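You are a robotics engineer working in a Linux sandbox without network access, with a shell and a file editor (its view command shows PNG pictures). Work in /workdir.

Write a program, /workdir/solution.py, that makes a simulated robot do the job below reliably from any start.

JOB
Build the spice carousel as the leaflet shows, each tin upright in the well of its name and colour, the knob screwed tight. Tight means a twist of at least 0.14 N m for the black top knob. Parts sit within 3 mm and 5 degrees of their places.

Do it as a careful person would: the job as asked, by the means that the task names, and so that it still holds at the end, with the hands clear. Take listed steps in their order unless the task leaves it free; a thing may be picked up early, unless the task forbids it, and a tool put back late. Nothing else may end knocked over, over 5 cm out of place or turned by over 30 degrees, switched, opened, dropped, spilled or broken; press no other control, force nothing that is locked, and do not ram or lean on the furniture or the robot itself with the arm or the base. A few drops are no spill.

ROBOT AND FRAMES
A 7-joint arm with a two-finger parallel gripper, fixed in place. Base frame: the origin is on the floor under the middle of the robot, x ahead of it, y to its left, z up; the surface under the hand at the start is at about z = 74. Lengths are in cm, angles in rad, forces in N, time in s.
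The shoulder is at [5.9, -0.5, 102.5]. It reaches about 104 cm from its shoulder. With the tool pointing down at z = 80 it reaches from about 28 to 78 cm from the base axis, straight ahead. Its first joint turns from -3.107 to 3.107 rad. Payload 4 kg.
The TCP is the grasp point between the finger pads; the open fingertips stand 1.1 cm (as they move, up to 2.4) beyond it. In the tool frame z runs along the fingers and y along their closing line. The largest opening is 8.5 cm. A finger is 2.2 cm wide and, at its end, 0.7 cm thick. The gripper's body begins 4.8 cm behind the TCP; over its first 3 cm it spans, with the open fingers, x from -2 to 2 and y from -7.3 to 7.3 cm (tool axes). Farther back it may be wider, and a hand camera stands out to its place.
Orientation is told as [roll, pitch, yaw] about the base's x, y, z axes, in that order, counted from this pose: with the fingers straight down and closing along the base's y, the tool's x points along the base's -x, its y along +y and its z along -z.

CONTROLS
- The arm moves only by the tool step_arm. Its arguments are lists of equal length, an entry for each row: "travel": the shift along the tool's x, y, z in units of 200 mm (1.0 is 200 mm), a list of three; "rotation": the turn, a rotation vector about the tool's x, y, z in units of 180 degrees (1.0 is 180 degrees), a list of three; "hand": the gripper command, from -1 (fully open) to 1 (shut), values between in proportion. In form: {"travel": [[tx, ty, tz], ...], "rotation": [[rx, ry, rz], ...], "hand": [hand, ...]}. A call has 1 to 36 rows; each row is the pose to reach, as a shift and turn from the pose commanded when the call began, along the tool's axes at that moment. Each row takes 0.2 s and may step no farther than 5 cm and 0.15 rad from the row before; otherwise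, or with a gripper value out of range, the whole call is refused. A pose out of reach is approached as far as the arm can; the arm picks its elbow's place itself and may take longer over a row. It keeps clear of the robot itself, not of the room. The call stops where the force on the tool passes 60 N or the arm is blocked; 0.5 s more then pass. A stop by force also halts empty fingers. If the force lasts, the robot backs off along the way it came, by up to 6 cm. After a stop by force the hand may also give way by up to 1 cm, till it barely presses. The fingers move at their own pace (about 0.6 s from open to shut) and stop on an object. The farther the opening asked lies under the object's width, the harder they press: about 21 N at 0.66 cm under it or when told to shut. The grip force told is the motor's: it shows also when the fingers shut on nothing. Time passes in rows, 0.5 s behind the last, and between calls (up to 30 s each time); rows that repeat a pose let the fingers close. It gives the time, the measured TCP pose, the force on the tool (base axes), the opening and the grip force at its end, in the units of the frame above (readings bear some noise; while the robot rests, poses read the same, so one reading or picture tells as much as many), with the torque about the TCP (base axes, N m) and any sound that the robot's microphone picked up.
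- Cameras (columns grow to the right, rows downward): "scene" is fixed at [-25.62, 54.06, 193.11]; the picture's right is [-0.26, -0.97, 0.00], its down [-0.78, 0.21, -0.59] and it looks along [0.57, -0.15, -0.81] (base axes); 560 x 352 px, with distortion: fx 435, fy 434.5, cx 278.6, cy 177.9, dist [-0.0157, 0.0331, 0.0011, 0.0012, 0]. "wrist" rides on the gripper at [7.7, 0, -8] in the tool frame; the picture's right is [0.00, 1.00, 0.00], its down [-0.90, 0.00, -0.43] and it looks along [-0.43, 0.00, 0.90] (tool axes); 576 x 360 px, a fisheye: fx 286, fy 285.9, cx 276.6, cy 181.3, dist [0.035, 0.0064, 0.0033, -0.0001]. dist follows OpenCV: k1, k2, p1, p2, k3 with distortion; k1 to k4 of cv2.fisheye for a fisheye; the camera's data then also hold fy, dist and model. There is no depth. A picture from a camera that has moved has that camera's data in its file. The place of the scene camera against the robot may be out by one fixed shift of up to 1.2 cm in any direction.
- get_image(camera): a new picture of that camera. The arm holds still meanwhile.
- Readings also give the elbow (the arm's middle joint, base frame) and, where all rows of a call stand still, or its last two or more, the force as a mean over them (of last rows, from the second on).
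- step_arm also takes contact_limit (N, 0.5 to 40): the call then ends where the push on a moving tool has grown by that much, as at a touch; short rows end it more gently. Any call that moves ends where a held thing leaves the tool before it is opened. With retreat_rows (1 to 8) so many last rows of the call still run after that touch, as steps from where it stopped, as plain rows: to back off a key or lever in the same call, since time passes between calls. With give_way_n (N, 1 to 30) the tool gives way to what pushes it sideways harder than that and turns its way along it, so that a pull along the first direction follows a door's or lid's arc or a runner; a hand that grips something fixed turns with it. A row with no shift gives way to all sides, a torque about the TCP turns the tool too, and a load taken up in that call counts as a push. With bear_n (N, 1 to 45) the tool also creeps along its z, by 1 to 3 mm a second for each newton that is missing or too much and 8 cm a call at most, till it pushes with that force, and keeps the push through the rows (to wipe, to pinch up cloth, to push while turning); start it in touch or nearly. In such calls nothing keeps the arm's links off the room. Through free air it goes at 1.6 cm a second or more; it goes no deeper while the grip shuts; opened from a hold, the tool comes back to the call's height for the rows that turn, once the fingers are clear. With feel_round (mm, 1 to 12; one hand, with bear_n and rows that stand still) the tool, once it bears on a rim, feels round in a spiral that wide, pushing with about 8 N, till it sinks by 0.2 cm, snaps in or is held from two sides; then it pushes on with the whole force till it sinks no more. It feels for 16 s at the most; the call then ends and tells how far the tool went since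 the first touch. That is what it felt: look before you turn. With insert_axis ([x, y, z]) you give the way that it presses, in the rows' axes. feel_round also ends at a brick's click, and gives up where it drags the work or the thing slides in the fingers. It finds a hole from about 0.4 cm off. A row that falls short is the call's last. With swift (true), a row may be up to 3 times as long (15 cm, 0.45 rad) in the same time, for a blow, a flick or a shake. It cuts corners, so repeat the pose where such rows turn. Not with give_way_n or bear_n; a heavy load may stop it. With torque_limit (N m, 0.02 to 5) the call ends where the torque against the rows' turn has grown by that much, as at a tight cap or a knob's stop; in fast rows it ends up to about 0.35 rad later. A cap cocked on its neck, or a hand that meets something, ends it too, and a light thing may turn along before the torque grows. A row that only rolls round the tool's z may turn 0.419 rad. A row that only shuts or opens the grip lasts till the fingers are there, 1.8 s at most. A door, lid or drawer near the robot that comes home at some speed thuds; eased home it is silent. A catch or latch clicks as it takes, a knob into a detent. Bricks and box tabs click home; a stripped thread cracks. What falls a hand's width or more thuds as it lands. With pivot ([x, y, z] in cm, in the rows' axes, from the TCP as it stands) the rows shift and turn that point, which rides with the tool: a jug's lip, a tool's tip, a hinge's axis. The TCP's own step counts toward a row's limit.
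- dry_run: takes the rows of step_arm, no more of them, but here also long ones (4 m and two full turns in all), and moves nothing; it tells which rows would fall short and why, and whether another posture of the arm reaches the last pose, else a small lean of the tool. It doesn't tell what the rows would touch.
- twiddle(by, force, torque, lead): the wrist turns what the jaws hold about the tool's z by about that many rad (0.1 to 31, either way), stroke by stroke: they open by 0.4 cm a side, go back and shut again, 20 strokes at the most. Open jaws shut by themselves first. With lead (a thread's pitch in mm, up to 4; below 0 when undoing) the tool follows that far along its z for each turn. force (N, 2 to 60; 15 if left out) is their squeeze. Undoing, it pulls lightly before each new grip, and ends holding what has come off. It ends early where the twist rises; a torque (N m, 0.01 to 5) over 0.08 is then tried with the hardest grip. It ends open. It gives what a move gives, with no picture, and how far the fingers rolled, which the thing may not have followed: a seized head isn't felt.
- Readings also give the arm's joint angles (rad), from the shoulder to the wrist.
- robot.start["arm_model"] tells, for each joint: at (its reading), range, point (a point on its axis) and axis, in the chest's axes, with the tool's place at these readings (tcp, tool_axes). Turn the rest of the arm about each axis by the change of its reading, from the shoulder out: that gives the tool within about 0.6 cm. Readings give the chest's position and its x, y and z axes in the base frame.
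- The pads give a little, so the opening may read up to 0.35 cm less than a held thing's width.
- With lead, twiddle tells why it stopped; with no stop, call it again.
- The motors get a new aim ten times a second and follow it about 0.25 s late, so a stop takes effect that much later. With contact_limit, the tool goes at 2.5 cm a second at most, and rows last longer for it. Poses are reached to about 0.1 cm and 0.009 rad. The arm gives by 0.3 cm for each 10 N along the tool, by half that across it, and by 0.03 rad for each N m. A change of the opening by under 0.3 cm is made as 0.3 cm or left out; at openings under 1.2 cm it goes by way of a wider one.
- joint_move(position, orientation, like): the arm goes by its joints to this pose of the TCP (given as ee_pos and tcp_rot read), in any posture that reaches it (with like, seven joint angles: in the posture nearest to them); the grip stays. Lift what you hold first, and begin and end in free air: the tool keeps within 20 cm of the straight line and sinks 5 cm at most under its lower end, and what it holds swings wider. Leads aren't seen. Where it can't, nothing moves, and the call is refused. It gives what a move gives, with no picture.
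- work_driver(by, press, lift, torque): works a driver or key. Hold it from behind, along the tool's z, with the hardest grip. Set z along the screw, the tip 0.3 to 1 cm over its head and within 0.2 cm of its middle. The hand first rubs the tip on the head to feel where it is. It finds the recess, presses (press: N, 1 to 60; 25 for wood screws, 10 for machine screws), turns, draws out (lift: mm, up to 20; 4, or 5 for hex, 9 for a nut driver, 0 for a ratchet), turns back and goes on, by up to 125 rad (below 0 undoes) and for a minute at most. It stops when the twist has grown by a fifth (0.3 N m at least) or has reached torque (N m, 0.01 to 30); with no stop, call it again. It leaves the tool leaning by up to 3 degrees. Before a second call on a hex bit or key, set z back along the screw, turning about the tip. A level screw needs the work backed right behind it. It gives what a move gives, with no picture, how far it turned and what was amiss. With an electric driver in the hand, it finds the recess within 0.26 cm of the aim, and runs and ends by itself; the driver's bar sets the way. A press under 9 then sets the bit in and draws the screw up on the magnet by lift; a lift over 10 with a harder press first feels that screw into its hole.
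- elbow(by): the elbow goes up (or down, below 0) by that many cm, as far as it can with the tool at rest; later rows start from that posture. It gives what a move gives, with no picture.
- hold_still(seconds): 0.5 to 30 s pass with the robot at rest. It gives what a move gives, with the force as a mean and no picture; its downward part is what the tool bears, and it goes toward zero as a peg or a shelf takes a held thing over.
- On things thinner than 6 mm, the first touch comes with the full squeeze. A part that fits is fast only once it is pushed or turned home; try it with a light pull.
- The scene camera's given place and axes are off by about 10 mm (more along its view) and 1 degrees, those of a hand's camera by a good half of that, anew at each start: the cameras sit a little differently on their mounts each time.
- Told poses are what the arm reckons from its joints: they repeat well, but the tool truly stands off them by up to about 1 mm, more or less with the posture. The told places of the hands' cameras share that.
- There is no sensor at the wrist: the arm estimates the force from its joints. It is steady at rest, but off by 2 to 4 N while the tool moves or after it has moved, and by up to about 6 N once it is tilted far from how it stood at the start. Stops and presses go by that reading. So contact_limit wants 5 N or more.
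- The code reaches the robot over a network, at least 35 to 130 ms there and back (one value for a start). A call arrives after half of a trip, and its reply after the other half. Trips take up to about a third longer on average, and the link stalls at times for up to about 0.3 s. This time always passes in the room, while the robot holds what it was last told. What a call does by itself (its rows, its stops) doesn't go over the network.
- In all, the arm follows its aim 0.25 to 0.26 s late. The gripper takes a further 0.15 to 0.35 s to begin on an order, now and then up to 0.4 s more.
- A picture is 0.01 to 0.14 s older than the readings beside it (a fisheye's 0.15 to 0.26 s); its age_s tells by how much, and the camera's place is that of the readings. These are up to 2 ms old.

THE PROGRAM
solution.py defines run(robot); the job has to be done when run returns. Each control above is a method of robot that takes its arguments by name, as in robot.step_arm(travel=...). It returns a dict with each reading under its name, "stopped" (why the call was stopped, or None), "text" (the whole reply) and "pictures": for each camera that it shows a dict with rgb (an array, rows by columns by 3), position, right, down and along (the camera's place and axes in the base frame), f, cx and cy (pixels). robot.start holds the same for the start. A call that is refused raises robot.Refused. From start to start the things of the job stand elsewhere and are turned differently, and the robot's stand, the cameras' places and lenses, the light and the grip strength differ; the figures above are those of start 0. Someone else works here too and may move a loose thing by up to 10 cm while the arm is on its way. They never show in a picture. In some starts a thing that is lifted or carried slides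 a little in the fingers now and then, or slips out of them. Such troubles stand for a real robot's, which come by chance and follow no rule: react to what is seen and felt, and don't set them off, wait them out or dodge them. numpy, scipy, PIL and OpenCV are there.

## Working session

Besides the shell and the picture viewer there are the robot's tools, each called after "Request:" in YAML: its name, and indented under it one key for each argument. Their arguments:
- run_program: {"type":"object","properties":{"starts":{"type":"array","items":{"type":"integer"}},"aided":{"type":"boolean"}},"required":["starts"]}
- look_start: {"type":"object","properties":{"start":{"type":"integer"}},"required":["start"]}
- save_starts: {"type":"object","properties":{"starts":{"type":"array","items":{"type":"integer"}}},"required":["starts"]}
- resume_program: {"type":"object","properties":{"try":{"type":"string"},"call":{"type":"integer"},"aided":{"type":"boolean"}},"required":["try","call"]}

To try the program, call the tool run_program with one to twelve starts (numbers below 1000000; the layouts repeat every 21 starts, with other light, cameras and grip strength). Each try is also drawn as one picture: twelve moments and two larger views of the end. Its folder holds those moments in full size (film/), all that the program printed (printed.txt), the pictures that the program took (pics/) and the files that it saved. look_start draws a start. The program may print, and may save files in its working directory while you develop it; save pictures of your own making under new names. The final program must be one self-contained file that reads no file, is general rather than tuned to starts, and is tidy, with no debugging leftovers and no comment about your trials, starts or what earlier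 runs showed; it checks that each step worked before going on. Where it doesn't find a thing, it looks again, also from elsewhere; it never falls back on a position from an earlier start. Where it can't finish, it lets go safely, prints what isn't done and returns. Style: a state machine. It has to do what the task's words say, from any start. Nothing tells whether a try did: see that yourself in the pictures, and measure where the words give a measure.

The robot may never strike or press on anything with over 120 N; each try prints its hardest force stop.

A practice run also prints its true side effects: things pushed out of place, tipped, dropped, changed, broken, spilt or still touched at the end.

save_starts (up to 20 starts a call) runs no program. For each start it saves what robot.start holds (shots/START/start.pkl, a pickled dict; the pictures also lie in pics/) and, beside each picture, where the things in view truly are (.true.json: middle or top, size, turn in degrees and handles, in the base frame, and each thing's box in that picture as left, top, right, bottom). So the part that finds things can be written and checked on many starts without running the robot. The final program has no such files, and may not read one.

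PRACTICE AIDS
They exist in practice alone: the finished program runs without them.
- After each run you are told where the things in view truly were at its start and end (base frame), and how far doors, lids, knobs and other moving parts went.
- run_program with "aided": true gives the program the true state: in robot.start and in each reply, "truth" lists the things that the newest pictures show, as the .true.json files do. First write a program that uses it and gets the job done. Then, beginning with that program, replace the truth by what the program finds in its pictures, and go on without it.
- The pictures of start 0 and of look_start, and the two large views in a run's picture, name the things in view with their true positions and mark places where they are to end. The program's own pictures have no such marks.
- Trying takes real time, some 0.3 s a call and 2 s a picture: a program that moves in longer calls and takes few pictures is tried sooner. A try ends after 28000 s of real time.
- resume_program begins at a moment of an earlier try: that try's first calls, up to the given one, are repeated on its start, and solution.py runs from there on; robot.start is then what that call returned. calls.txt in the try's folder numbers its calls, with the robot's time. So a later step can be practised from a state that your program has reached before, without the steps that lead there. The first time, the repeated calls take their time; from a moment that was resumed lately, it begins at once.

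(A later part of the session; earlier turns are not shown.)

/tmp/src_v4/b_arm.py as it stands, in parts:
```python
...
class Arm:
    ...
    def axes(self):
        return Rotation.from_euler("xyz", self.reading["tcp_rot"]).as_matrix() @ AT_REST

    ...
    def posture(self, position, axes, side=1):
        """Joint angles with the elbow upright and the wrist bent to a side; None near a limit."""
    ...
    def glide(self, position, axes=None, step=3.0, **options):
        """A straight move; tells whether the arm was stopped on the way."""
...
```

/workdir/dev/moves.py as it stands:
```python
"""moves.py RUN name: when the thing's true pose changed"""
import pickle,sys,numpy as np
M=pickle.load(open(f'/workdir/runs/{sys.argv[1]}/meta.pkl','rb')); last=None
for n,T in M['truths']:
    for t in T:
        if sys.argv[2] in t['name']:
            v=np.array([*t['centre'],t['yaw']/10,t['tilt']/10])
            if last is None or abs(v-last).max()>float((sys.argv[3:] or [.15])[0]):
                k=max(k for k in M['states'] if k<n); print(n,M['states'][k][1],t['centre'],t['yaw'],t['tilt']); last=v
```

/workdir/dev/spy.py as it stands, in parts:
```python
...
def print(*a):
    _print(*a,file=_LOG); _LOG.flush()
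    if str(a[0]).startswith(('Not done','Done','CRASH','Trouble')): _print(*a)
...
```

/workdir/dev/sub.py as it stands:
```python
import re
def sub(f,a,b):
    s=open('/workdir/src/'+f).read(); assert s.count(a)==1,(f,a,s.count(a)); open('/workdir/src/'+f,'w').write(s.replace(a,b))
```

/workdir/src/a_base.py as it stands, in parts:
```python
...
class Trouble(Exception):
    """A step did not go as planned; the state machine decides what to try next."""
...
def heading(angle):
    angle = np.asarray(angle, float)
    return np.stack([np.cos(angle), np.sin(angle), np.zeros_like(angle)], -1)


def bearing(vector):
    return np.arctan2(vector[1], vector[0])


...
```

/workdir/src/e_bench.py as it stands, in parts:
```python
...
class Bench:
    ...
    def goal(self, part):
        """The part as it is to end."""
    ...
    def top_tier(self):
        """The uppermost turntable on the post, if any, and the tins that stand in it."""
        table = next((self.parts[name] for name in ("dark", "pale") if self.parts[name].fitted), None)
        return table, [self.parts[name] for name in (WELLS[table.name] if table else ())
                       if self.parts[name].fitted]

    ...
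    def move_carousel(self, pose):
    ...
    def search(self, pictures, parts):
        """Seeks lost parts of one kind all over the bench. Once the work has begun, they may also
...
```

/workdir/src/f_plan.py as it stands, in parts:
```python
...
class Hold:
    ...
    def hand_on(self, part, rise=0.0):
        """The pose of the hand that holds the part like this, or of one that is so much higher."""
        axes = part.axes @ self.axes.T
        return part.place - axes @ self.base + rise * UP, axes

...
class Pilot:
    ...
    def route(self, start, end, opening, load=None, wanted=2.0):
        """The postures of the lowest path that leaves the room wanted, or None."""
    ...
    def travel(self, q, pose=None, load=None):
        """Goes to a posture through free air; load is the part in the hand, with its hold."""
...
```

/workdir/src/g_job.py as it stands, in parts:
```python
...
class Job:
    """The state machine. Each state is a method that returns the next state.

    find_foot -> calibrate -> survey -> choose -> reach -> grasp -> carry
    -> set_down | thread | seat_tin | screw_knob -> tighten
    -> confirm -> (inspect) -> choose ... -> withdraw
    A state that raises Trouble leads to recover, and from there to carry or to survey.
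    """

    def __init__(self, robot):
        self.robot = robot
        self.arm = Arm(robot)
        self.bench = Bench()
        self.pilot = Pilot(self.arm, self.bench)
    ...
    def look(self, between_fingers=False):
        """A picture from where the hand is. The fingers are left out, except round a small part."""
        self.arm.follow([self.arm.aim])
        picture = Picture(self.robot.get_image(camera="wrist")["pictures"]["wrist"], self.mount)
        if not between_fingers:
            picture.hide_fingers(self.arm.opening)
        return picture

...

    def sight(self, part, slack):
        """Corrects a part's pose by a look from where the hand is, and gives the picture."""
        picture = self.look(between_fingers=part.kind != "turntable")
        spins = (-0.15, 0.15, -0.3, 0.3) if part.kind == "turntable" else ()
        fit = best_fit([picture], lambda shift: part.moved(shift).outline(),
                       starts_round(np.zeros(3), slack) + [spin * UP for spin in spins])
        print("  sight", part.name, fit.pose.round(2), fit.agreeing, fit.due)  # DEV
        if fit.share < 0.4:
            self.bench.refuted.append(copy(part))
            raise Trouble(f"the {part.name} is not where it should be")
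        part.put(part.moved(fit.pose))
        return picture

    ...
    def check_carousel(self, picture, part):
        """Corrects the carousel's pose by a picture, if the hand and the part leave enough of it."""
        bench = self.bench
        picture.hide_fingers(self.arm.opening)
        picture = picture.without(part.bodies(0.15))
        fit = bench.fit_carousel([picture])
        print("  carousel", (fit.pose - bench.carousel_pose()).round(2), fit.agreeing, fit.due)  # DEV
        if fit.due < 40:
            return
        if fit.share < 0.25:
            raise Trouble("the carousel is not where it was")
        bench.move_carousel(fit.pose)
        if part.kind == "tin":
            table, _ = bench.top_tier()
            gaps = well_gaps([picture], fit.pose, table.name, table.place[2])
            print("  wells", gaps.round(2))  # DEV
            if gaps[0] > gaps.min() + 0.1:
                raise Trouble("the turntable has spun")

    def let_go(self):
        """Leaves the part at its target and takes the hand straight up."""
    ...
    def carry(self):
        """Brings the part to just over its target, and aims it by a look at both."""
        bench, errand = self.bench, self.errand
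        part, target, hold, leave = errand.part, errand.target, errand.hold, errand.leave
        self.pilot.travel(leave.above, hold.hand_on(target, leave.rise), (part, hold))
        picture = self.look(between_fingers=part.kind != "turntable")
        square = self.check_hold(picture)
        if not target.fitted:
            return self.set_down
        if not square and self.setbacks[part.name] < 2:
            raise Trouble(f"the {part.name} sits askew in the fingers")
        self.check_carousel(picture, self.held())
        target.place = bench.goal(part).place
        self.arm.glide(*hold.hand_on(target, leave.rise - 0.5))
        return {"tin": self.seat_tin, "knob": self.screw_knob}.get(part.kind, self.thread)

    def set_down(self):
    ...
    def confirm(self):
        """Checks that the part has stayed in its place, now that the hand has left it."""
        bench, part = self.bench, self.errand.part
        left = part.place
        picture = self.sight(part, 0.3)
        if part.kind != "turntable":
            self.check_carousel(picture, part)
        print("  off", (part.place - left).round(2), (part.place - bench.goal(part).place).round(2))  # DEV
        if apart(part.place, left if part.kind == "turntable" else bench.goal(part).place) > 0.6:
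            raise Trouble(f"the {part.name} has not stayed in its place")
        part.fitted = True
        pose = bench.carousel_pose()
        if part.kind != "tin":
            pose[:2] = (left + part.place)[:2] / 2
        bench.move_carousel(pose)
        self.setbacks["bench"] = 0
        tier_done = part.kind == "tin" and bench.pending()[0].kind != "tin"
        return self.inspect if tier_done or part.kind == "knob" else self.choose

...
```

View /workdir/v/a.png

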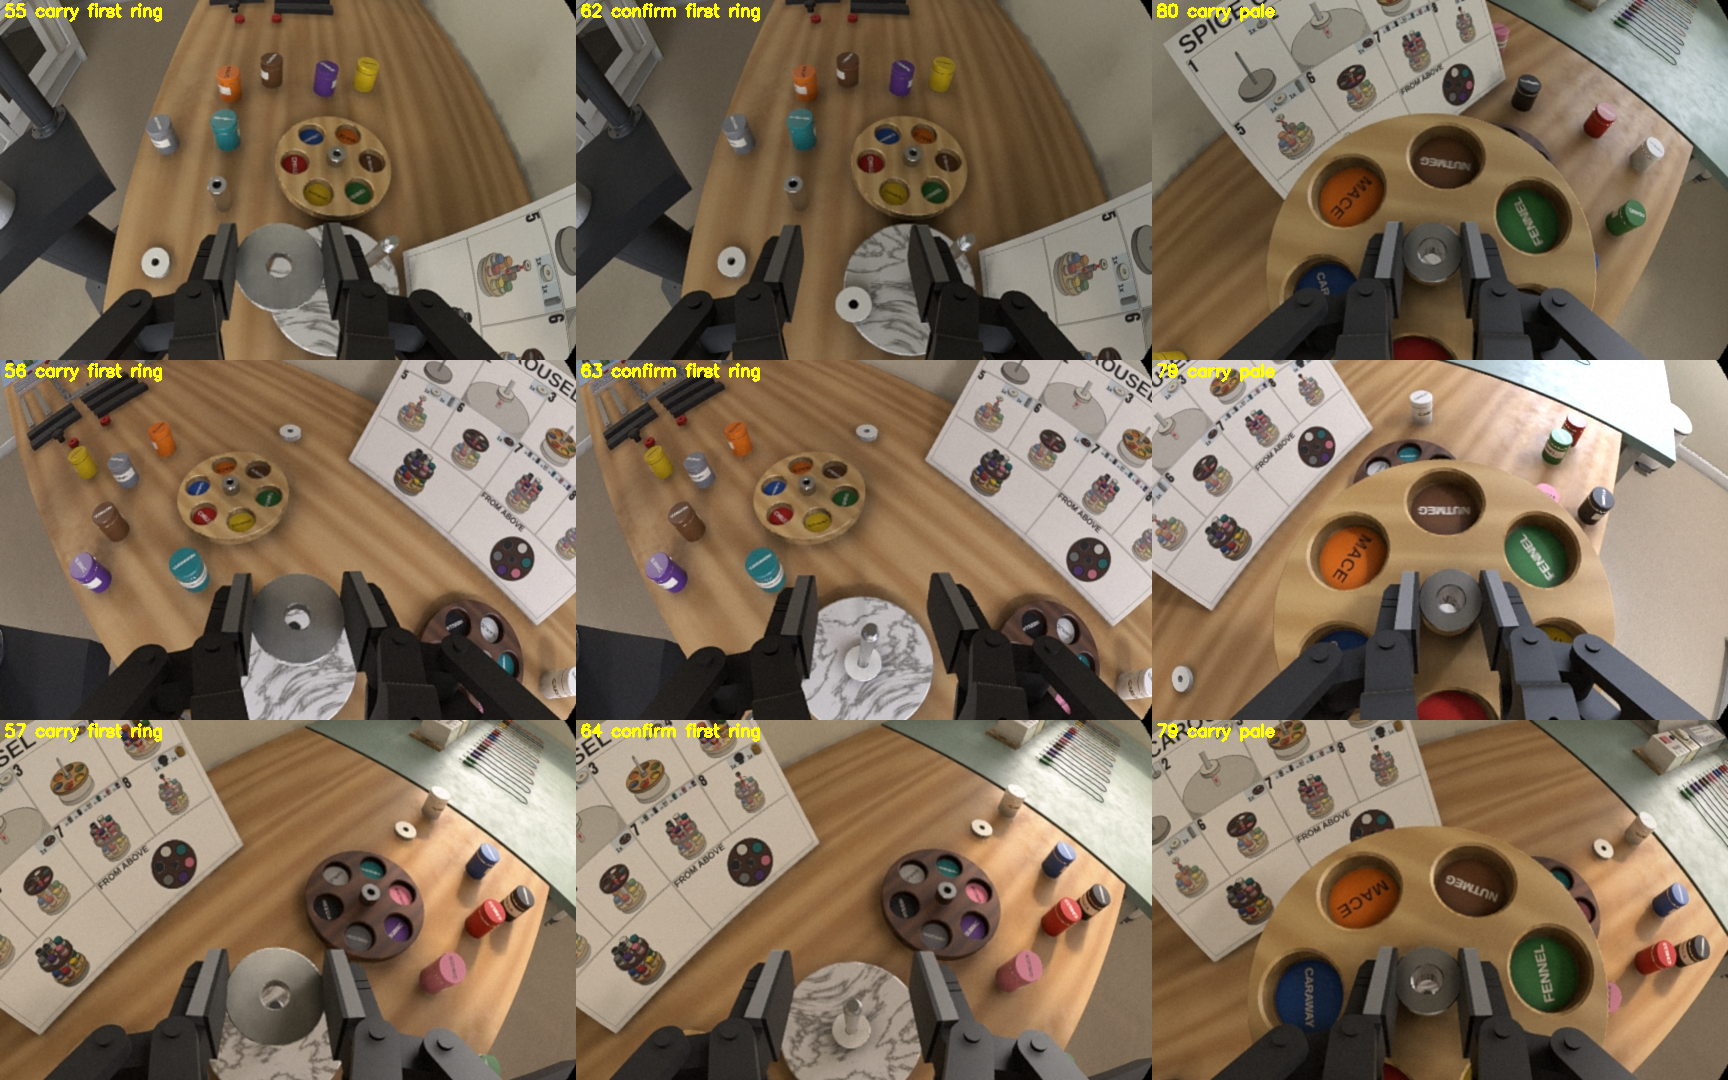

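```bash
cd /workdir && python3 - <<'E'
import re,os
for run in sorted(os.listdir('runs')):
    if run[:3] not in('027','028','030'): continue
    L=open(f'runs/{run}/log.txt').read().split('\n')
    for i,l in enumerate(L):
        if l.startswith('== thread') and 'feel_round' in L[i+2]:
            z=lambda s:re.search(r't\d+ \[(.*?)\]',s)[1].split()[2]
            end=[x for x in L[i+1:i+6] if 'seated' in x]
            print(run,l.split('(')[1].split(')')[0],'touch z',z(L[i+1]),L[i+1].split('stopped')[-1][:12],'->',z(L[i+2]),L[i+2].split('|')[-1][-50:],end)
        if l.startswith('== seat_tin') and any('feel_round' in x for x in L[i+1:i+5]): print(run,'TIN',[x for x in L[i+1:i+7] if 'seated' in x or 'felt' in x])
E
grep -A6 "== tighten" runs/030_start211/log.txt runs/030_start221/log.txt runs/030_start213/log.txt | cut -c1-520
```

```text
027_start105 'sleeve', 30, '' touch z 99.57  in row 11:  -> 91.54  went since the first touch: [-0.12, -0.06, -8.03] ['  seated 0.01']
027_start105 'second ring', 30, '' touch z 96.23  in row 11:  -> 89.58  sides; the commanded pose is now the measured one ['  seated 0.12']
027_start105 'dark', 0, '' touch z 97.8  in row 12:  -> 92.16  sides; the commanded pose is now the measured one ['  seated 0.06']
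027_start106 'dark', 0, '' touch z 97.8  in row 12:  -> 92.17  sides; the commanded pose is now the measured one ['  seated 0.06']
027_start106 TIN ['  seated 0.51', '  felt 0.32']
027_start107 'first ring', -35, '' touch z 96.1  in row 12:  -> 88.22  2.3  2.3] gap 3.89 mean force: [0.08, 2.23, 2.03] ['  seated -0.0']
027_start107 'pale', 50, '' touch z 98.7  in row 8: T -> 90.71  went since the first touch: [-0.19, -0.12, -7.98] ['  seated 0.63']
027_start107 TIN ['  seated 1.01', '  felt -0.04']
027_start107 'sleeve', 30, '' touch z 99.48  in row 11:  -> 91.49  went since the first touch: [-0.17, -0.15, -8.08] ['  seated 0.01']
027_start107 'second ring', 30, '' touch z 96.22  in row 10:  -> 89.59  sides; the commanded pose is now the measured one ['  seated 0.11']
027_start108 'second ring', 30, '' touch z 96.22  in row 12:  -> 89.61  sides; the commanded pose is now the measured one ['  seated 0.13']
027_start109 'sleeve', 30, '' touch z 99.47  in row 12:  -> 91.56  0.6 -0.2] gap 2.37 mean force: [-0.41, 0.19, 0.3] ['  seated -0.01']
027_start110 'pale', 50, '' touch z 97.76  in row 12:  -> 89.9 -1.8 -0.1] gap 2.4 mean force: [-3.1, -1.97, 0.59] ['  seated 0.0']
027_start113 'first ring', -35, '' touch z 96.2  in row 12:  -> 88.17 ol went since the first touch: [0.05, -0.1, -8.04] ['  seated 0.01']
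027_start113 'pale', 50, '' touch z 97.72  in row 11:  -> 89.79 .  -2.3] gap 2.41 mean force: [-2.09, 1.78, -2.12] ['  seated 0.05']
027_start113 'dark', 0, '' touch z 97.82  in row 12:  -> 92.23  sides; the commanded pose is now the measured one ['  seated 0.12']
027_start114 'pale', 50, '' touch z 98.62  in row 8: T -> 90.76  went since the first touch: [-0.35, -0.04, -7.09] ['  seated -0.04']
027_start114 'sleeve', 30, '' touch z 99.54  in row 10:  -> 91.54  went since the first touch: [-0.11, -0.08, -7.96] ['  seated -0.03']
027_start114 'second ring', 30, '' touch z 96.3  in row 11:  -> 89.61  sides; the commanded pose is now the measured one ['  seated 0.13']
027_start114 'collar', 0, '' touch z 96.33  in row 11:  -> 94.34  sides; the commanded pose is now the measured one ['  seated 0.07']
027_start115 'first ring', 55, '' touch z 95.99  in row 11:  -> 87.95  went since the first touch: [-0.12, -0.17, -8.05] ['  seated 0.01']
027_start115 TIN ['  seated 1.19', '  felt 0.01']
027_start115 TIN ['  seated 0.93', '  felt -0.06']
027_start115 'sleeve', 30, '' touch z 100.42  in row 8: T -> 92.47  went since the first touch: [-0.24, -0.12, -7.99] ['  seated -0.0']
027_start115 'second ring', 30, '' touch z 97.11  in row 8: T -> 89.57  sides; the commanded pose is now the measured one ['  seated 0.09']
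027_start116 'pale', 50, '' touch z 97.66  in row 12:  -> 89.74  2.1 -0.6] gap 2.6 mean force: [3.41, 1.48, -0.46] ['  seated -0.01']
027_start116 'sleeve', 30, '' touch z 99.54  in row 12:  -> 91.5 1.8  2. ] gap 2.24 mean force: [0.25, -1.72, 2.47] ['  seated 0.01']
027_start116 'second ring', 30, '' touch z 96.17  in row 11:  -> 89.57  sides; the commanded pose is now the measured one ['  seated 0.13']
027_start116 'dark', 30, '' touch z 98.01  in row 12:  -> 92.4  went since the first touch: [-0.35, -0.12, -0.06] ['  seated 0.06']
027_start116 'collar', 0, '' touch z 96.43  in row 11:  -> 94.37  sides; the commanded pose is now the measured one ['  seated 0.11']
028_start110 'pale', 50, '' touch z 97.76  in row 12:  -> 89.68 .  -1.6] gap 2.4 mean force: [-0.19, -0.26, -1.16] ['  seated -0.03']
028_start110 'sleeve', 30, '' touch z 99.78  in row 10:  -> 91.81  went since the first touch: [-0.07, -0.01, -7.96] ['  seated 0.23']
028_start110 'collar', 0, '' touch z 96.35  in row 12:  -> 94.35 ol went since the first touch: [0.03, 0.16, -0.04] ['  seated 0.09']
028_start111 'dark', 0, '' touch z 98.52  in row 9: T -> 92.9  sides; the commanded pose is now the measured one ['  seated 0.82']
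028_start117 'first ring', 55, '' touch z 96.97  in row 7: T -> 88.95 ol went since the first touch: [0.38, 0.87, -7.99] ['  seated -0.03']
028_start117 'second ring', 30, '' touch z 96.14  in row 12:  -> 89.56  sides; the commanded pose is now the measured one ['  seated 0.06']
028_start117 'dark', 0, '' touch z 97.74  in row 12:  -> 92.07  sides; the commanded pose is now the measured one ['  seated -0.05']
028_start118 'pale', 50, '' touch z 97.69  in row 11:  -> 89.75 .6 -1.7] gap 2.57 mean force: [-2.35, 2.32, -1.13] ['  seated 0.02']
028_start118 'sleeve', 30, '' touch z 99.47  in row 13:  -> 91.46  1.2  2.1] gap 2.4 mean force: [-4.43, 1.71, 2.04] ['  seated 0.01']
028_start118 'second ring', 30, '' touch z 96.2  in row 12:  -> 89.59  sides; the commanded pose is now the measured one ['  seated 0.08']
028_start118 'dark', 0, '' touch z 98.31  in row 10:  -> 92.77 l went since the first touch: [-0.05, 0.02, -0.05] ['  seated 0.62']
028_start119 'pale', 50, '' touch z 98.58  in row 8: T -> 90.63 l went since the first touch: [-0.24, 0.01, -7.92] ['  seated -0.0']
028_start119 'sleeve', 30, '' touch z 99.48  in row 11:  -> 91.53 2.8 -0.2] gap 2.39 mean force: [-1.41, 2.6, -0.13] ['  seated 0.0']
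028_start119 'second ring', 30, '' touch z 96.22  in row 10:  -> 89.57  sides; the commanded pose is now the measured one ['  seated 0.06']
028_start120 'pale', 50, '' touch z 97.68  in row 12:  -> 89.72 2.2 -0.3] gap 2.41 mean force: [-2.34, 2.02, 0.17] ['  seated 0.01']
028_start120 'second ring', 30, '' touch z 96.23  in row 12:  -> 89.59  sides; the commanded pose is now the measured one ['  seated 0.09']
028_start121 'first ring', 55, '' touch z 95.81  in row 10:  -> 87.88 5 -2.9] gap 3.87 mean force: [-0.02, -1.29, -2.88] ['  seated 0.04']
028_start121 TIN ['  seated 0.91', '  felt -0.21']
028_start121 'sleeve', 30, '' touch z 99.4  in row 13:  -> 91.42 l went since the first touch: [-0.11, -0.11, -5.2] ['  seated -0.03']
028_start121 'second ring', 30, '' touch z 96.31  in row 12:  -> 89.65  sides; the commanded pose is now the measured one ['  seated 0.13']
028_start122 'pale', 50, '' touch z 97.72  in row 12:  -> 89.8 .1  0.4] gap 2.41 mean force: [-5.29, -0.78, 0.28] ['  seated 0.0']
028_start122 'sleeve', 30, '' touch z 99.52  in row 12:  -> 91.59  went since the first touch: [-0.04, -0.07, -7.94] ['  seated 0.03']
028_start122 'second ring', 30, '' touch z 97.14  in row 9: T -> 89.58  sides; the commanded pose is now the measured one ['  seated 0.08']
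028_start122 'dark', 0, '' touch z 97.77  in row 13:  -> 92.24  sides; the commanded pose is now the measured one ['  seated 0.1']
028_start123 'first ring', 55, '' touch z 95.87  in row 12:  -> 87.88 3 0.2 0.2] gap 3.93 mean force: [2.1, -0.11, 0.28] ['  seated 0.01']
028_start123 'pale', 50, '' touch z 97.76  in row 12:  -> 89.81  went since the first touch: [-0.14, -0.02, -7.93] ['  seated -0.01']
028_start123 TIN ['  seated 0.82', '  felt -0.12']
028_start123 'sleeve', 30, '' touch z 99.58  in row 13:  -> 91.56 4 -0.6] gap 2.39 mean force: [-2.22, -2.66, -0.22] ['  seated 0.06']
028_start123 'second ring', 30, '' touch z 96.35  in row 11:  -> 89.67  sides; the commanded pose is now the measured one ['  seated 0.17']
028_start124 'sleeve', 30, '' touch z 99.48  in row 12:  -> 91.49 l went since the first touch: [-0.12, -0.01, -8.0] ['  seated 0.01']
028_start124 'second ring', 30, '' touch z 97.09  in row 9: T -> 89.62  sides; the commanded pose is now the measured one ['  seated 0.12']
030_start210 'pale', 50, '' touch z 97.8  in row 12:  -> 89.75 5 -5.3] gap 2.56 mean force: [-1.18, -0.02, -5.28] ['  seated 0.01']
030_start210 'sleeve', 30, '' touch z 99.63  in row 11:  -> 91.6  went since the first touch: [-0.12, -0.06, -8.01] ['  seated -0.02']
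030_start210 'second ring', 30, '' touch z 96.24  in row 11:  -> 89.59  sides; the commanded pose is now the measured one ['  seated 0.12']
030_start210 'dark', 0, '' touch z 97.76  in row 12:  -> 92.24  sides; the commanded pose is now the measured one ['  seated 0.1']
030_start211 'sleeve', 30, '' touch z 99.54  in row 12:  -> 91.44 4.6  1.5] gap 2.38 mean force: [-3.85, 4.26, 2.25] ['  seated -0.01']
030_start211 'second ring', 30, '' touch z 96.24  in row 10:  -> 89.58 ool went since the first touch: [-0.47, 0.61, 0.0] ['  seated 0.08']
030_start212 'pale', 50, '' touch z 98.6  in row 8: T -> 90.72  went since the first touch: [-0.36, -0.02, -8.03] ['  seated -0.02']
030_start212 TIN ['  seated 0.98', '  felt -0.13']
030_start212 'sleeve', 30, '' touch z 99.74  in row 12:  -> 91.75  went since the first touch: [-0.06, -0.08, -7.99] ['  seated 0.22']
030_start212 'second ring', 30, '' touch z 96.13  in row 12:  -> 89.58  sides; the commanded pose is now the measured one ['  seated 0.11']
030_start212 TIN ['  seated 1.13', '  felt 0.1']
030_start212 'collar', 0, '' touch z 96.32  in row 12:  -> 94.38  sides; the commanded pose is now the measured one ['  seated 0.09']
030_start213 'pale', 50, '' touch z 97.75  in row 11:  -> 89.73 0.4 -3.2] gap 2.6 mean force: [-1.07, 0.08, -3.06] ['  seated -0.02']
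030_start213 'second ring', 30, '' touch z 96.21  in row 11:  -> 89.55  sides; the commanded pose is now the measured one ['  seated 0.1']
030_start214 'pale', 50, '' touch z 97.8  in row 11:  -> 89.66 .3 -0.7] gap 2.56 mean force: [-2.31, 2.98, -0.85] ['  seated -0.04']
030_start214 'second ring', 30, '' touch z 96.09  in row 13:  -> 89.57  sides; the commanded pose is now the measured one ['  seated 0.07']
030_start215 'sleeve', 30, '' touch z 100.39  in row 10:  -> 92.42 l went since the first touch: [-0.13, -0.1, -7.17] ['  seated -0.36']
030_start215 'second ring', 30, '' touch z 96.21  in row 12:  -> 89.58  sides; the commanded pose is now the measured one ['  seated 0.08']
030_start215 'dark', 0, '' touch z 98.49  in row 11:  -> 92.87  sides; the commanded pose is now the measured one ['  seated 0.07']
030_start216 'pale', 50, '' touch z 98.75  in row 9: T -> 93.24 ol went since the first touch: [-0.71, 0.15, -5.4] ['  seated 10.65']
030_start216 'sleeve', 30, '' touch z 99.53  in row 10:  -> 91.58  went since the first touch: [-0.02, -0.08, -7.94] ['  seated -0.22']
030_start216 'second ring', 30, '' touch z 97.13  in row 8: T -> 89.38  sides; the commanded pose is now the measured one ['  seated -0.11']
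030_start217 'pale', 50, '' touch z 97.68  in row 12:  -> 89.71 1 -1.6] gap 2.56 mean force: [-5.33, -1.12, -0.57] ['  seated 0.02']
030_start217 'sleeve', 30, '' touch z 99.48  in row 11:  -> 91.51  went since the first touch: [-0.09, -0.08, -7.95] ['  seated 0.03']
030_start217 'second ring', 30, '' touch z 96.19  in row 11:  -> 89.49  went since the first touch: [-0.12, -0.09, -0.06] ['  seated 0.02']
030_start217 'dark', 0, '' touch z 97.76  in row 11:  -> 92.15  sides; the commanded pose is now the measured one ['  seated 0.04']
030_start218 'pale', 50, '' touch z 97.64  in row 11:  -> 89.74 3.4 -1.9] gap 2.4 mean force: [-2.09, 2.42, -1.75] ['  seated -0.02']
030_start218 TIN ['  seated 0.97', '  felt -0.04']
030_start218 'second ring', 30, '' touch z 96.3  in row 12:  -> 89.62  sides; the commanded pose is now the measured one ['  seated 0.07']
030_start219 'pale', 50, '' touch z 98.71  in row 8: T -> 90.74 l went since the first touch: [-0.1, -0.08, -7.84] ['  seated -0.01']
030_start219 'second ring', 30, '' touch z 96.16  in row 12:  -> 89.55  sides; the commanded pose is now the measured one ['  seated 0.09']
030_start220 'first ring', -35, '' touch z 97.13  in row 8: T -> 89.07 l went since the first touch: [0.11, -0.14, -7.18] ['  seated 0.01']
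030_start220 'pale', 50, '' touch z 98.68  in row 8: T -> 90.72 l went since the first touch: [-0.14, 0.12, -7.16] ['  seated -0.0']
030_start220 'sleeve', 30, '' touch z 99.92  in row 13:  -> 91.95   0.  -0.3] gap 2.18 mean force: [2.9, 0.07, -0.4] ['  seated -0.03']
030_start220 'dark', 0, '' touch z 97.87  in row 11:  -> 92.26  sides; the commanded pose is now the measured one ['  seated 0.09']
030_start221 'sleeve', 30, '' touch z 99.45  in row 11:  -> 91.49 l went since the first touch: [-0.04, 0.01, -7.92] ['  seated -0.06']
030_start221 'second ring', 30, '' touch z 96.12  in row 12:  -> 89.53  sides; the commanded pose is now the measured one ['  seated 0.07']
runs/030_start211/log.txt:== tighten after #735 ('knob', 0, '') 1296s
runs/030_start211/log.txt-   #736 twiddle {'by': 25, 'force': 20, 'torque': 0.3, 'lead': 1.5} t1294 [ 41.91 -23.39  98.13] F [-3.7  1.1  1.2] gap 5.05 mean force: [-3.87, 1.18, 1.23] | fingers rolled: 14.835 | strokes: 6
runs/030_start211/log.txt-   #737 twiddle {'by': 25, 'force': 20, 'torque': 0.3, 'lead': 1.5} t1356 [ 41.89 -23.37  97.93] F [-4.3  3.8 -0.3] gap 5.05 mean force: [-4.41, 3.87, -0.33] | fingers rolled: 12.741 | strokes: 5
runs/030_start211/log.txt-   #738 twiddle {'by': 25, 'force': 20, 'torque': 0.3, 'lead': 1.5} t1412 [ 41.88 -23.33  97.88] F [-3.6  0.4  0. ] gap 5.02 mean force: [-3.57, 0.21, 0.17] | fingers rolled: 8.308 | strokes: 5 | stopped: the twist at the wrist rose to the torque asked for
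runs/030_start211/log.txt-   #739 twiddle {'by': 25, 'force': 20, 'torque': 0.3, 'lead': 1.5} t1425 [ 41.92 -23.26  97.91] F [-3.9  1.1  1.8] gap 4.92 mean force: [-3.85, 1.08, 1.75] | fingers rolled: 0.017 | strokes: 2 | stopped: the twist at the wrist rose to the torque asked for
runs/030_start211/log.txt-  knob left 0.04
runs/030_start211/log.txt-== confirm after #741 ('knob', 0, '') 1575s
--
runs/030_start221/log.txt:== tighten after #552 ('knob', 0, '') 932s
runs/030_start221/log.txt-   #553 twiddle {'by': 25, 'force': 20, 'torque': 0.3, 'lead': 1.5} t914 [56.22 33.97 98.13] F [1.8 1.7 0.1] gap 4.99 mean force: [1.32, 1.69, 0.05] | fingers rolled: 13.963 | strokes: 5
runs/030_start221/log.txt-   #554 twiddle {'by': 25, 'force': 20, 'torque': 0.3, 'lead': 1.5} t976 [56.2  33.93 98.03] F [2.1 1.8 0.9] gap 4.99 mean force: [1.68, 1.73, 1.04] | fingers rolled: 12.566 | strokes: 5
runs/030_start221/log.txt-   #555 twiddle {'by': 25, 'force': 20, 'torque': 0.3, 'lead': 1.5} t1041 [56.1  34.04 98.04] F [1.9 1.6 0.2] gap 4.92 mean force: [1.74, 1.72, 0.31] | fingers rolled: 9.442 | strokes: 6 | stopped: the twist at the wrist rose to the torque asked for
runs/030_start221/log.txt-   #556 twiddle {'by': 25, 'force': 20, 'torque': 0.3, 'lead': 1.5} t1053 [56.08 34.06 98.07] F [1.8 2.1 1.4] gap 4.99 mean force: [1.85, 2.11, 1.36] | fingers rolled: 0.017 | strokes: 2 | stopped: the twist at the wrist rose to the torque asked for
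runs/030_start221/log.txt-  knob left 0.04
runs/030_start221/log.txt-== confirm after #558 ('knob', 0, '') 1214s
--
runs/030_start213/log.txt:== tighten after #485 ('knob', 0, '') 912s
runs/030_start213/log.txt-   #486 twiddle {'by': 25, 'force': 20, 'torque': 0.3, 'lead': 1.5} t871 [43.32 19.78 97.98] F [ 0.9 -0.9 -0.9] gap 5.04 mean force: [0.84, -0.8, -0.89] | fingers rolled: 14.835 | strokes: 6
runs/030_start213/log.txt-   #487 twiddle {'by': 25, 'force': 20, 'torque': 0.3, 'lead': 1.5} t934 [43.26 19.85 97.81] F [ 1.  -1.7 -0.9] gap 5.04 mean force: [1.01, -1.53, -1.06] | fingers rolled: 12.566 | strokes: 5
runs/030_start213/log.txt-   #488 twiddle {'by': 25, 'force': 20, 'torque': 0.3, 'lead': 1.5} t991 [43.27 19.79 97.7 ] F [ 0.4 -1.  -0.4] gap 5.04 mean force: [0.4, -0.96, -0.48] | fingers rolled: 8.762 | strokes: 5 | stopped: the twist at the wrist rose to the torque asked for
runs/030_start213/log.txt-   #489 twiddle {'by': 25, 'force': 20, 'torque': 0.3, 'lead': 1.5} t1003 [43.28 19.85 97.71] F [ 0.9 -1.1 -0.6] gap 5.04 mean force: [1.01, -0.95, -0.62] | fingers rolled: 0.017 | strokes: 2 | stopped: the twist at the wrist rose to the torque asked for
runs/030_start213/log.txt-  knob left 0.04
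runs/030_start213/log.txt-== confirm after #491 ('knob', 0, '') 1196s
```

```bash
cd /workdir && python3 - <<'E'
exec(open('/workdir/dev/sub.py').read())
sub('g_job.py','''        """Corrects the carousel's pose by a picture, if the hand and the part leave enough of it."""
        bench = self.bench
''','''        """Corrects the carousel's pose by a picture; False if the hand and the part hide too much."""
        bench = self.bench
        table, _ = bench.top_tier()
''')
sub('g_job.py','''        if fit.due < 40:
            return
        if fit.share < 0.25:
            raise Trouble("the carousel is not where it was")
        bench.move_carousel(fit.pose)
        if part.kind == "tin":
            table, _ = bench.top_tier()
''','''        if fit.due < (40 if table else 20):
            return False
        if fit.share < (0.25 if table else 0.6):
            raise Trouble("the carousel is not where it was")
        bench.move_carousel(fit.pose)
        if part.kind == "tin":
''')
sub('g_job.py','''                raise Trouble("the turntable has spun")
''','''                raise Trouble("the turntable has spun")
        return True
''')
sub('g_job.py','''        self.check_carousel(picture, self.held())
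        target.place = bench.goal(part).place
        self.arm.glide(*hold.hand_on(target, leave.rise - 0.5))
        return {"tin": self.seat_tin, "knob": self.screw_knob}.get(part.kind, self.thread)
''','''        in_sight = self.check_carousel(picture, self.held())
        return self.aim if in_sight or part.kind == "turntable" else self.peek

    def peek(self):
        """Draws back to see the carousel, which the part in the hand hides from right above."""
        arm, errand = self.arm, self.errand
        (position, axes), load = arm.aim, (errand.part, errand.hold)
        for back, turn in product((9, 6), (0, 0.7, -0.7)):
            aside = position - back * heading(bearing(axes[:, 0]) + turn)
            q = arm.posture(aside, axes, np.sign(errand.leave.above[5]))
            if q is not None and self.pilot.route(errand.leave.above, q, arm.opening, load):
                self.pilot.travel(q, (aside, axes), load)
                picture, held = self.look(), self.held()
                self.pilot.travel(errand.leave.above, (position, axes), load)
                if self.check_carousel(picture, held):
                    break
        return self.aim

    def aim(self):
        errand = self.errand
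        errand.target.place = self.bench.goal(errand.part).place
        self.arm.glide(*errand.hold.hand_on(errand.target, errand.leave.rise - 0.5))
        return {"tin": self.seat_tin, "knob": self.screw_knob}.get(errand.part.kind, self.thread)
''')
sub('g_job.py','''        """Brings the part to just over its target, and aims it by a look at both."""
        bench, errand = self.bench, self.errand
''','''        """Brings the part to just over its target, and has a look at both."""
        errand = self.errand
''')
sub('g_job.py','''        picture = self.sight(part, 0.3)
        if part.kind != "turntable":
            self.check_carousel(picture, part)
''','''        picture = self.sight(part, 0.3, least=0.3)
        if part.kind != "turntable" and not self.check_carousel(picture, part):
            raise Trouble("the carousel is hidden")
''')
sub('g_job.py','def sight(self, part, slack):','def sight(self, part, slack, least=0.4):')
sub('g_job.py','if fit.share < 0.4:','if fit.share < least:')
sub('g_job.py','''-> grasp -> carry
    -> set_down | thread | seat_tin | screw_knob -> tighten
''','''-> grasp -> carry
    -> set_down | (peek) -> aim -> thread | seat_tin | screw_knob -> tighten
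''')
E
for r in $(ls runs | grep -E '^0(27|28|30)'); do grep -A4 "^== confirm.*first ring" runs/$r/log.txt | grep carousel | tr -d '\n'; done; echo; grep -A14 "== reach after #162" runs/030_start215/log.txt | cut -c1-200 | head -5; python3 dev/moves.py 030_start215 mace; grep "survey \[" runs/030_start215/log.txt | cut -c1-200
```

```text
  carousel [0.12 0.04 0.  ] 29 30  carousel [-0.02 -0.09  0.  ] 30 30  carousel [ 0.02 -0.    0.  ] 56 62  carousel [-0.06  0.08  0.  ] 31 32  carousel [ 0.07 -0.    0.  ] 26 26  carousel [-0.12  0.04  0.  ] 27 27  carousel [ 0.01 -0.02  0.  ] 55 61  carousel [-0.03 -0.03  0.  ] 55 61  carousel [-0.01 -0.01  0.  ] 56 65  carousel [0.2  0.01 0.  ] 27 27  carousel [ 0.01 -0.03  0.  ] 31 32  carousel [-0.01 -0.15  0.  ] 34 34  carousel [-0.14  0.09  0.  ] 29 29  carousel [0.03 0.07 0.  ] 29 30  carousel [0.27 0.94 0.  ] 35 36  carousel [0.05 0.06 0.  ] 30 31  carousel [ 0.09 -0.08  0.  ] 28 31  carousel [0.02 0.04 0.  ] 28 28  carousel [ 0.08 -0.12  0.  ] 27 28  carousel [0.08 0.01 0.  ] 30 30  carousel [-0.03  0.06  0.  ] 30 31  carousel [ 0.04 -0.01  0.  ] 27 30  carousel [ 0.18 -0.21  0.  ] 26 29  carousel [-0.08  0.06  0.  ] 26 26  carousel [ 0.15 -0.01  0.  ] 26 26  carousel [-0.12 -0.16  0.  ] 32 32  carousel [-0.05 -0.    0.  ] 54 59  carousel [-0.08  0.07  0.  ] 31 33  carousel [ 0.05 -0.05  0.  ] 31 31  carousel [0.01 0.06 0.  ] 29 29  carousel [-0.06 -0.26  0.  ] 8 29  carousel [-0.01  0.03  0.  ] 28 29  carousel [ 0.07 -0.03  0.  ] 25 25  carousel [0.09 0.01 0.  ] 27 27  carousel [-0.03 -0.    0.  ] 59 63  carousel [0.06 0.07 0.  ] 27 28
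== reach after #162 ('mace', 0, '') 305s
   #164 joint_move  t275 [35.6  58.98 87.7 ] F [-1.1  0.2  0.8] gap 5.4 
   #167 picture
  sight mace [-0.1   0.08  0.  ] 11 48
Trouble in reach: the mace is not where it should be.
1 find_foot [37.1, 58.3, 76.7] -80.0 0
120 grasp [35.6, 58.9, 76.7] -79.0 0
165 reach [41.1, 64.5, 76.7] -78.0 0
220 grasp [41.2, 64.5, 84.7] -78.0 0
221 carry [49.2, 25.5, 87.9] 94.0 0
224 carry [49.2, 25.6, 87.4] 94.0 0
225 seat_tin [49.2, 25.6, 82.7] 94.0 0
226 seat_tin [49.2, 25.5, 80.8] 94.0 0
  survey [] [('first ring', array([54.89,  4.2 , 74.  ]), array([0., 0., 1.]))]
  survey [] [('mace', array([35.65, 58.97, 74.  ]), array([0., 0., 1.])), ('nutmeg', array([26.64, 62.32, 74.  ]), array([0., 0., 1.])), ('fennel', array([84.76, -2.8 , 74.  ]), array([0., 0., 1.])), 
  survey [] [('mace', array([41.05, 64.56, 74.  ]), array([0., 0., 1.])), ('nutmeg', array([26.64, 62.32, 74.  ]), array([0., 0., 1.])), ('fennel', array([84.76, -2.93, 74.  ]), array([0., 0., 1.])), 
```

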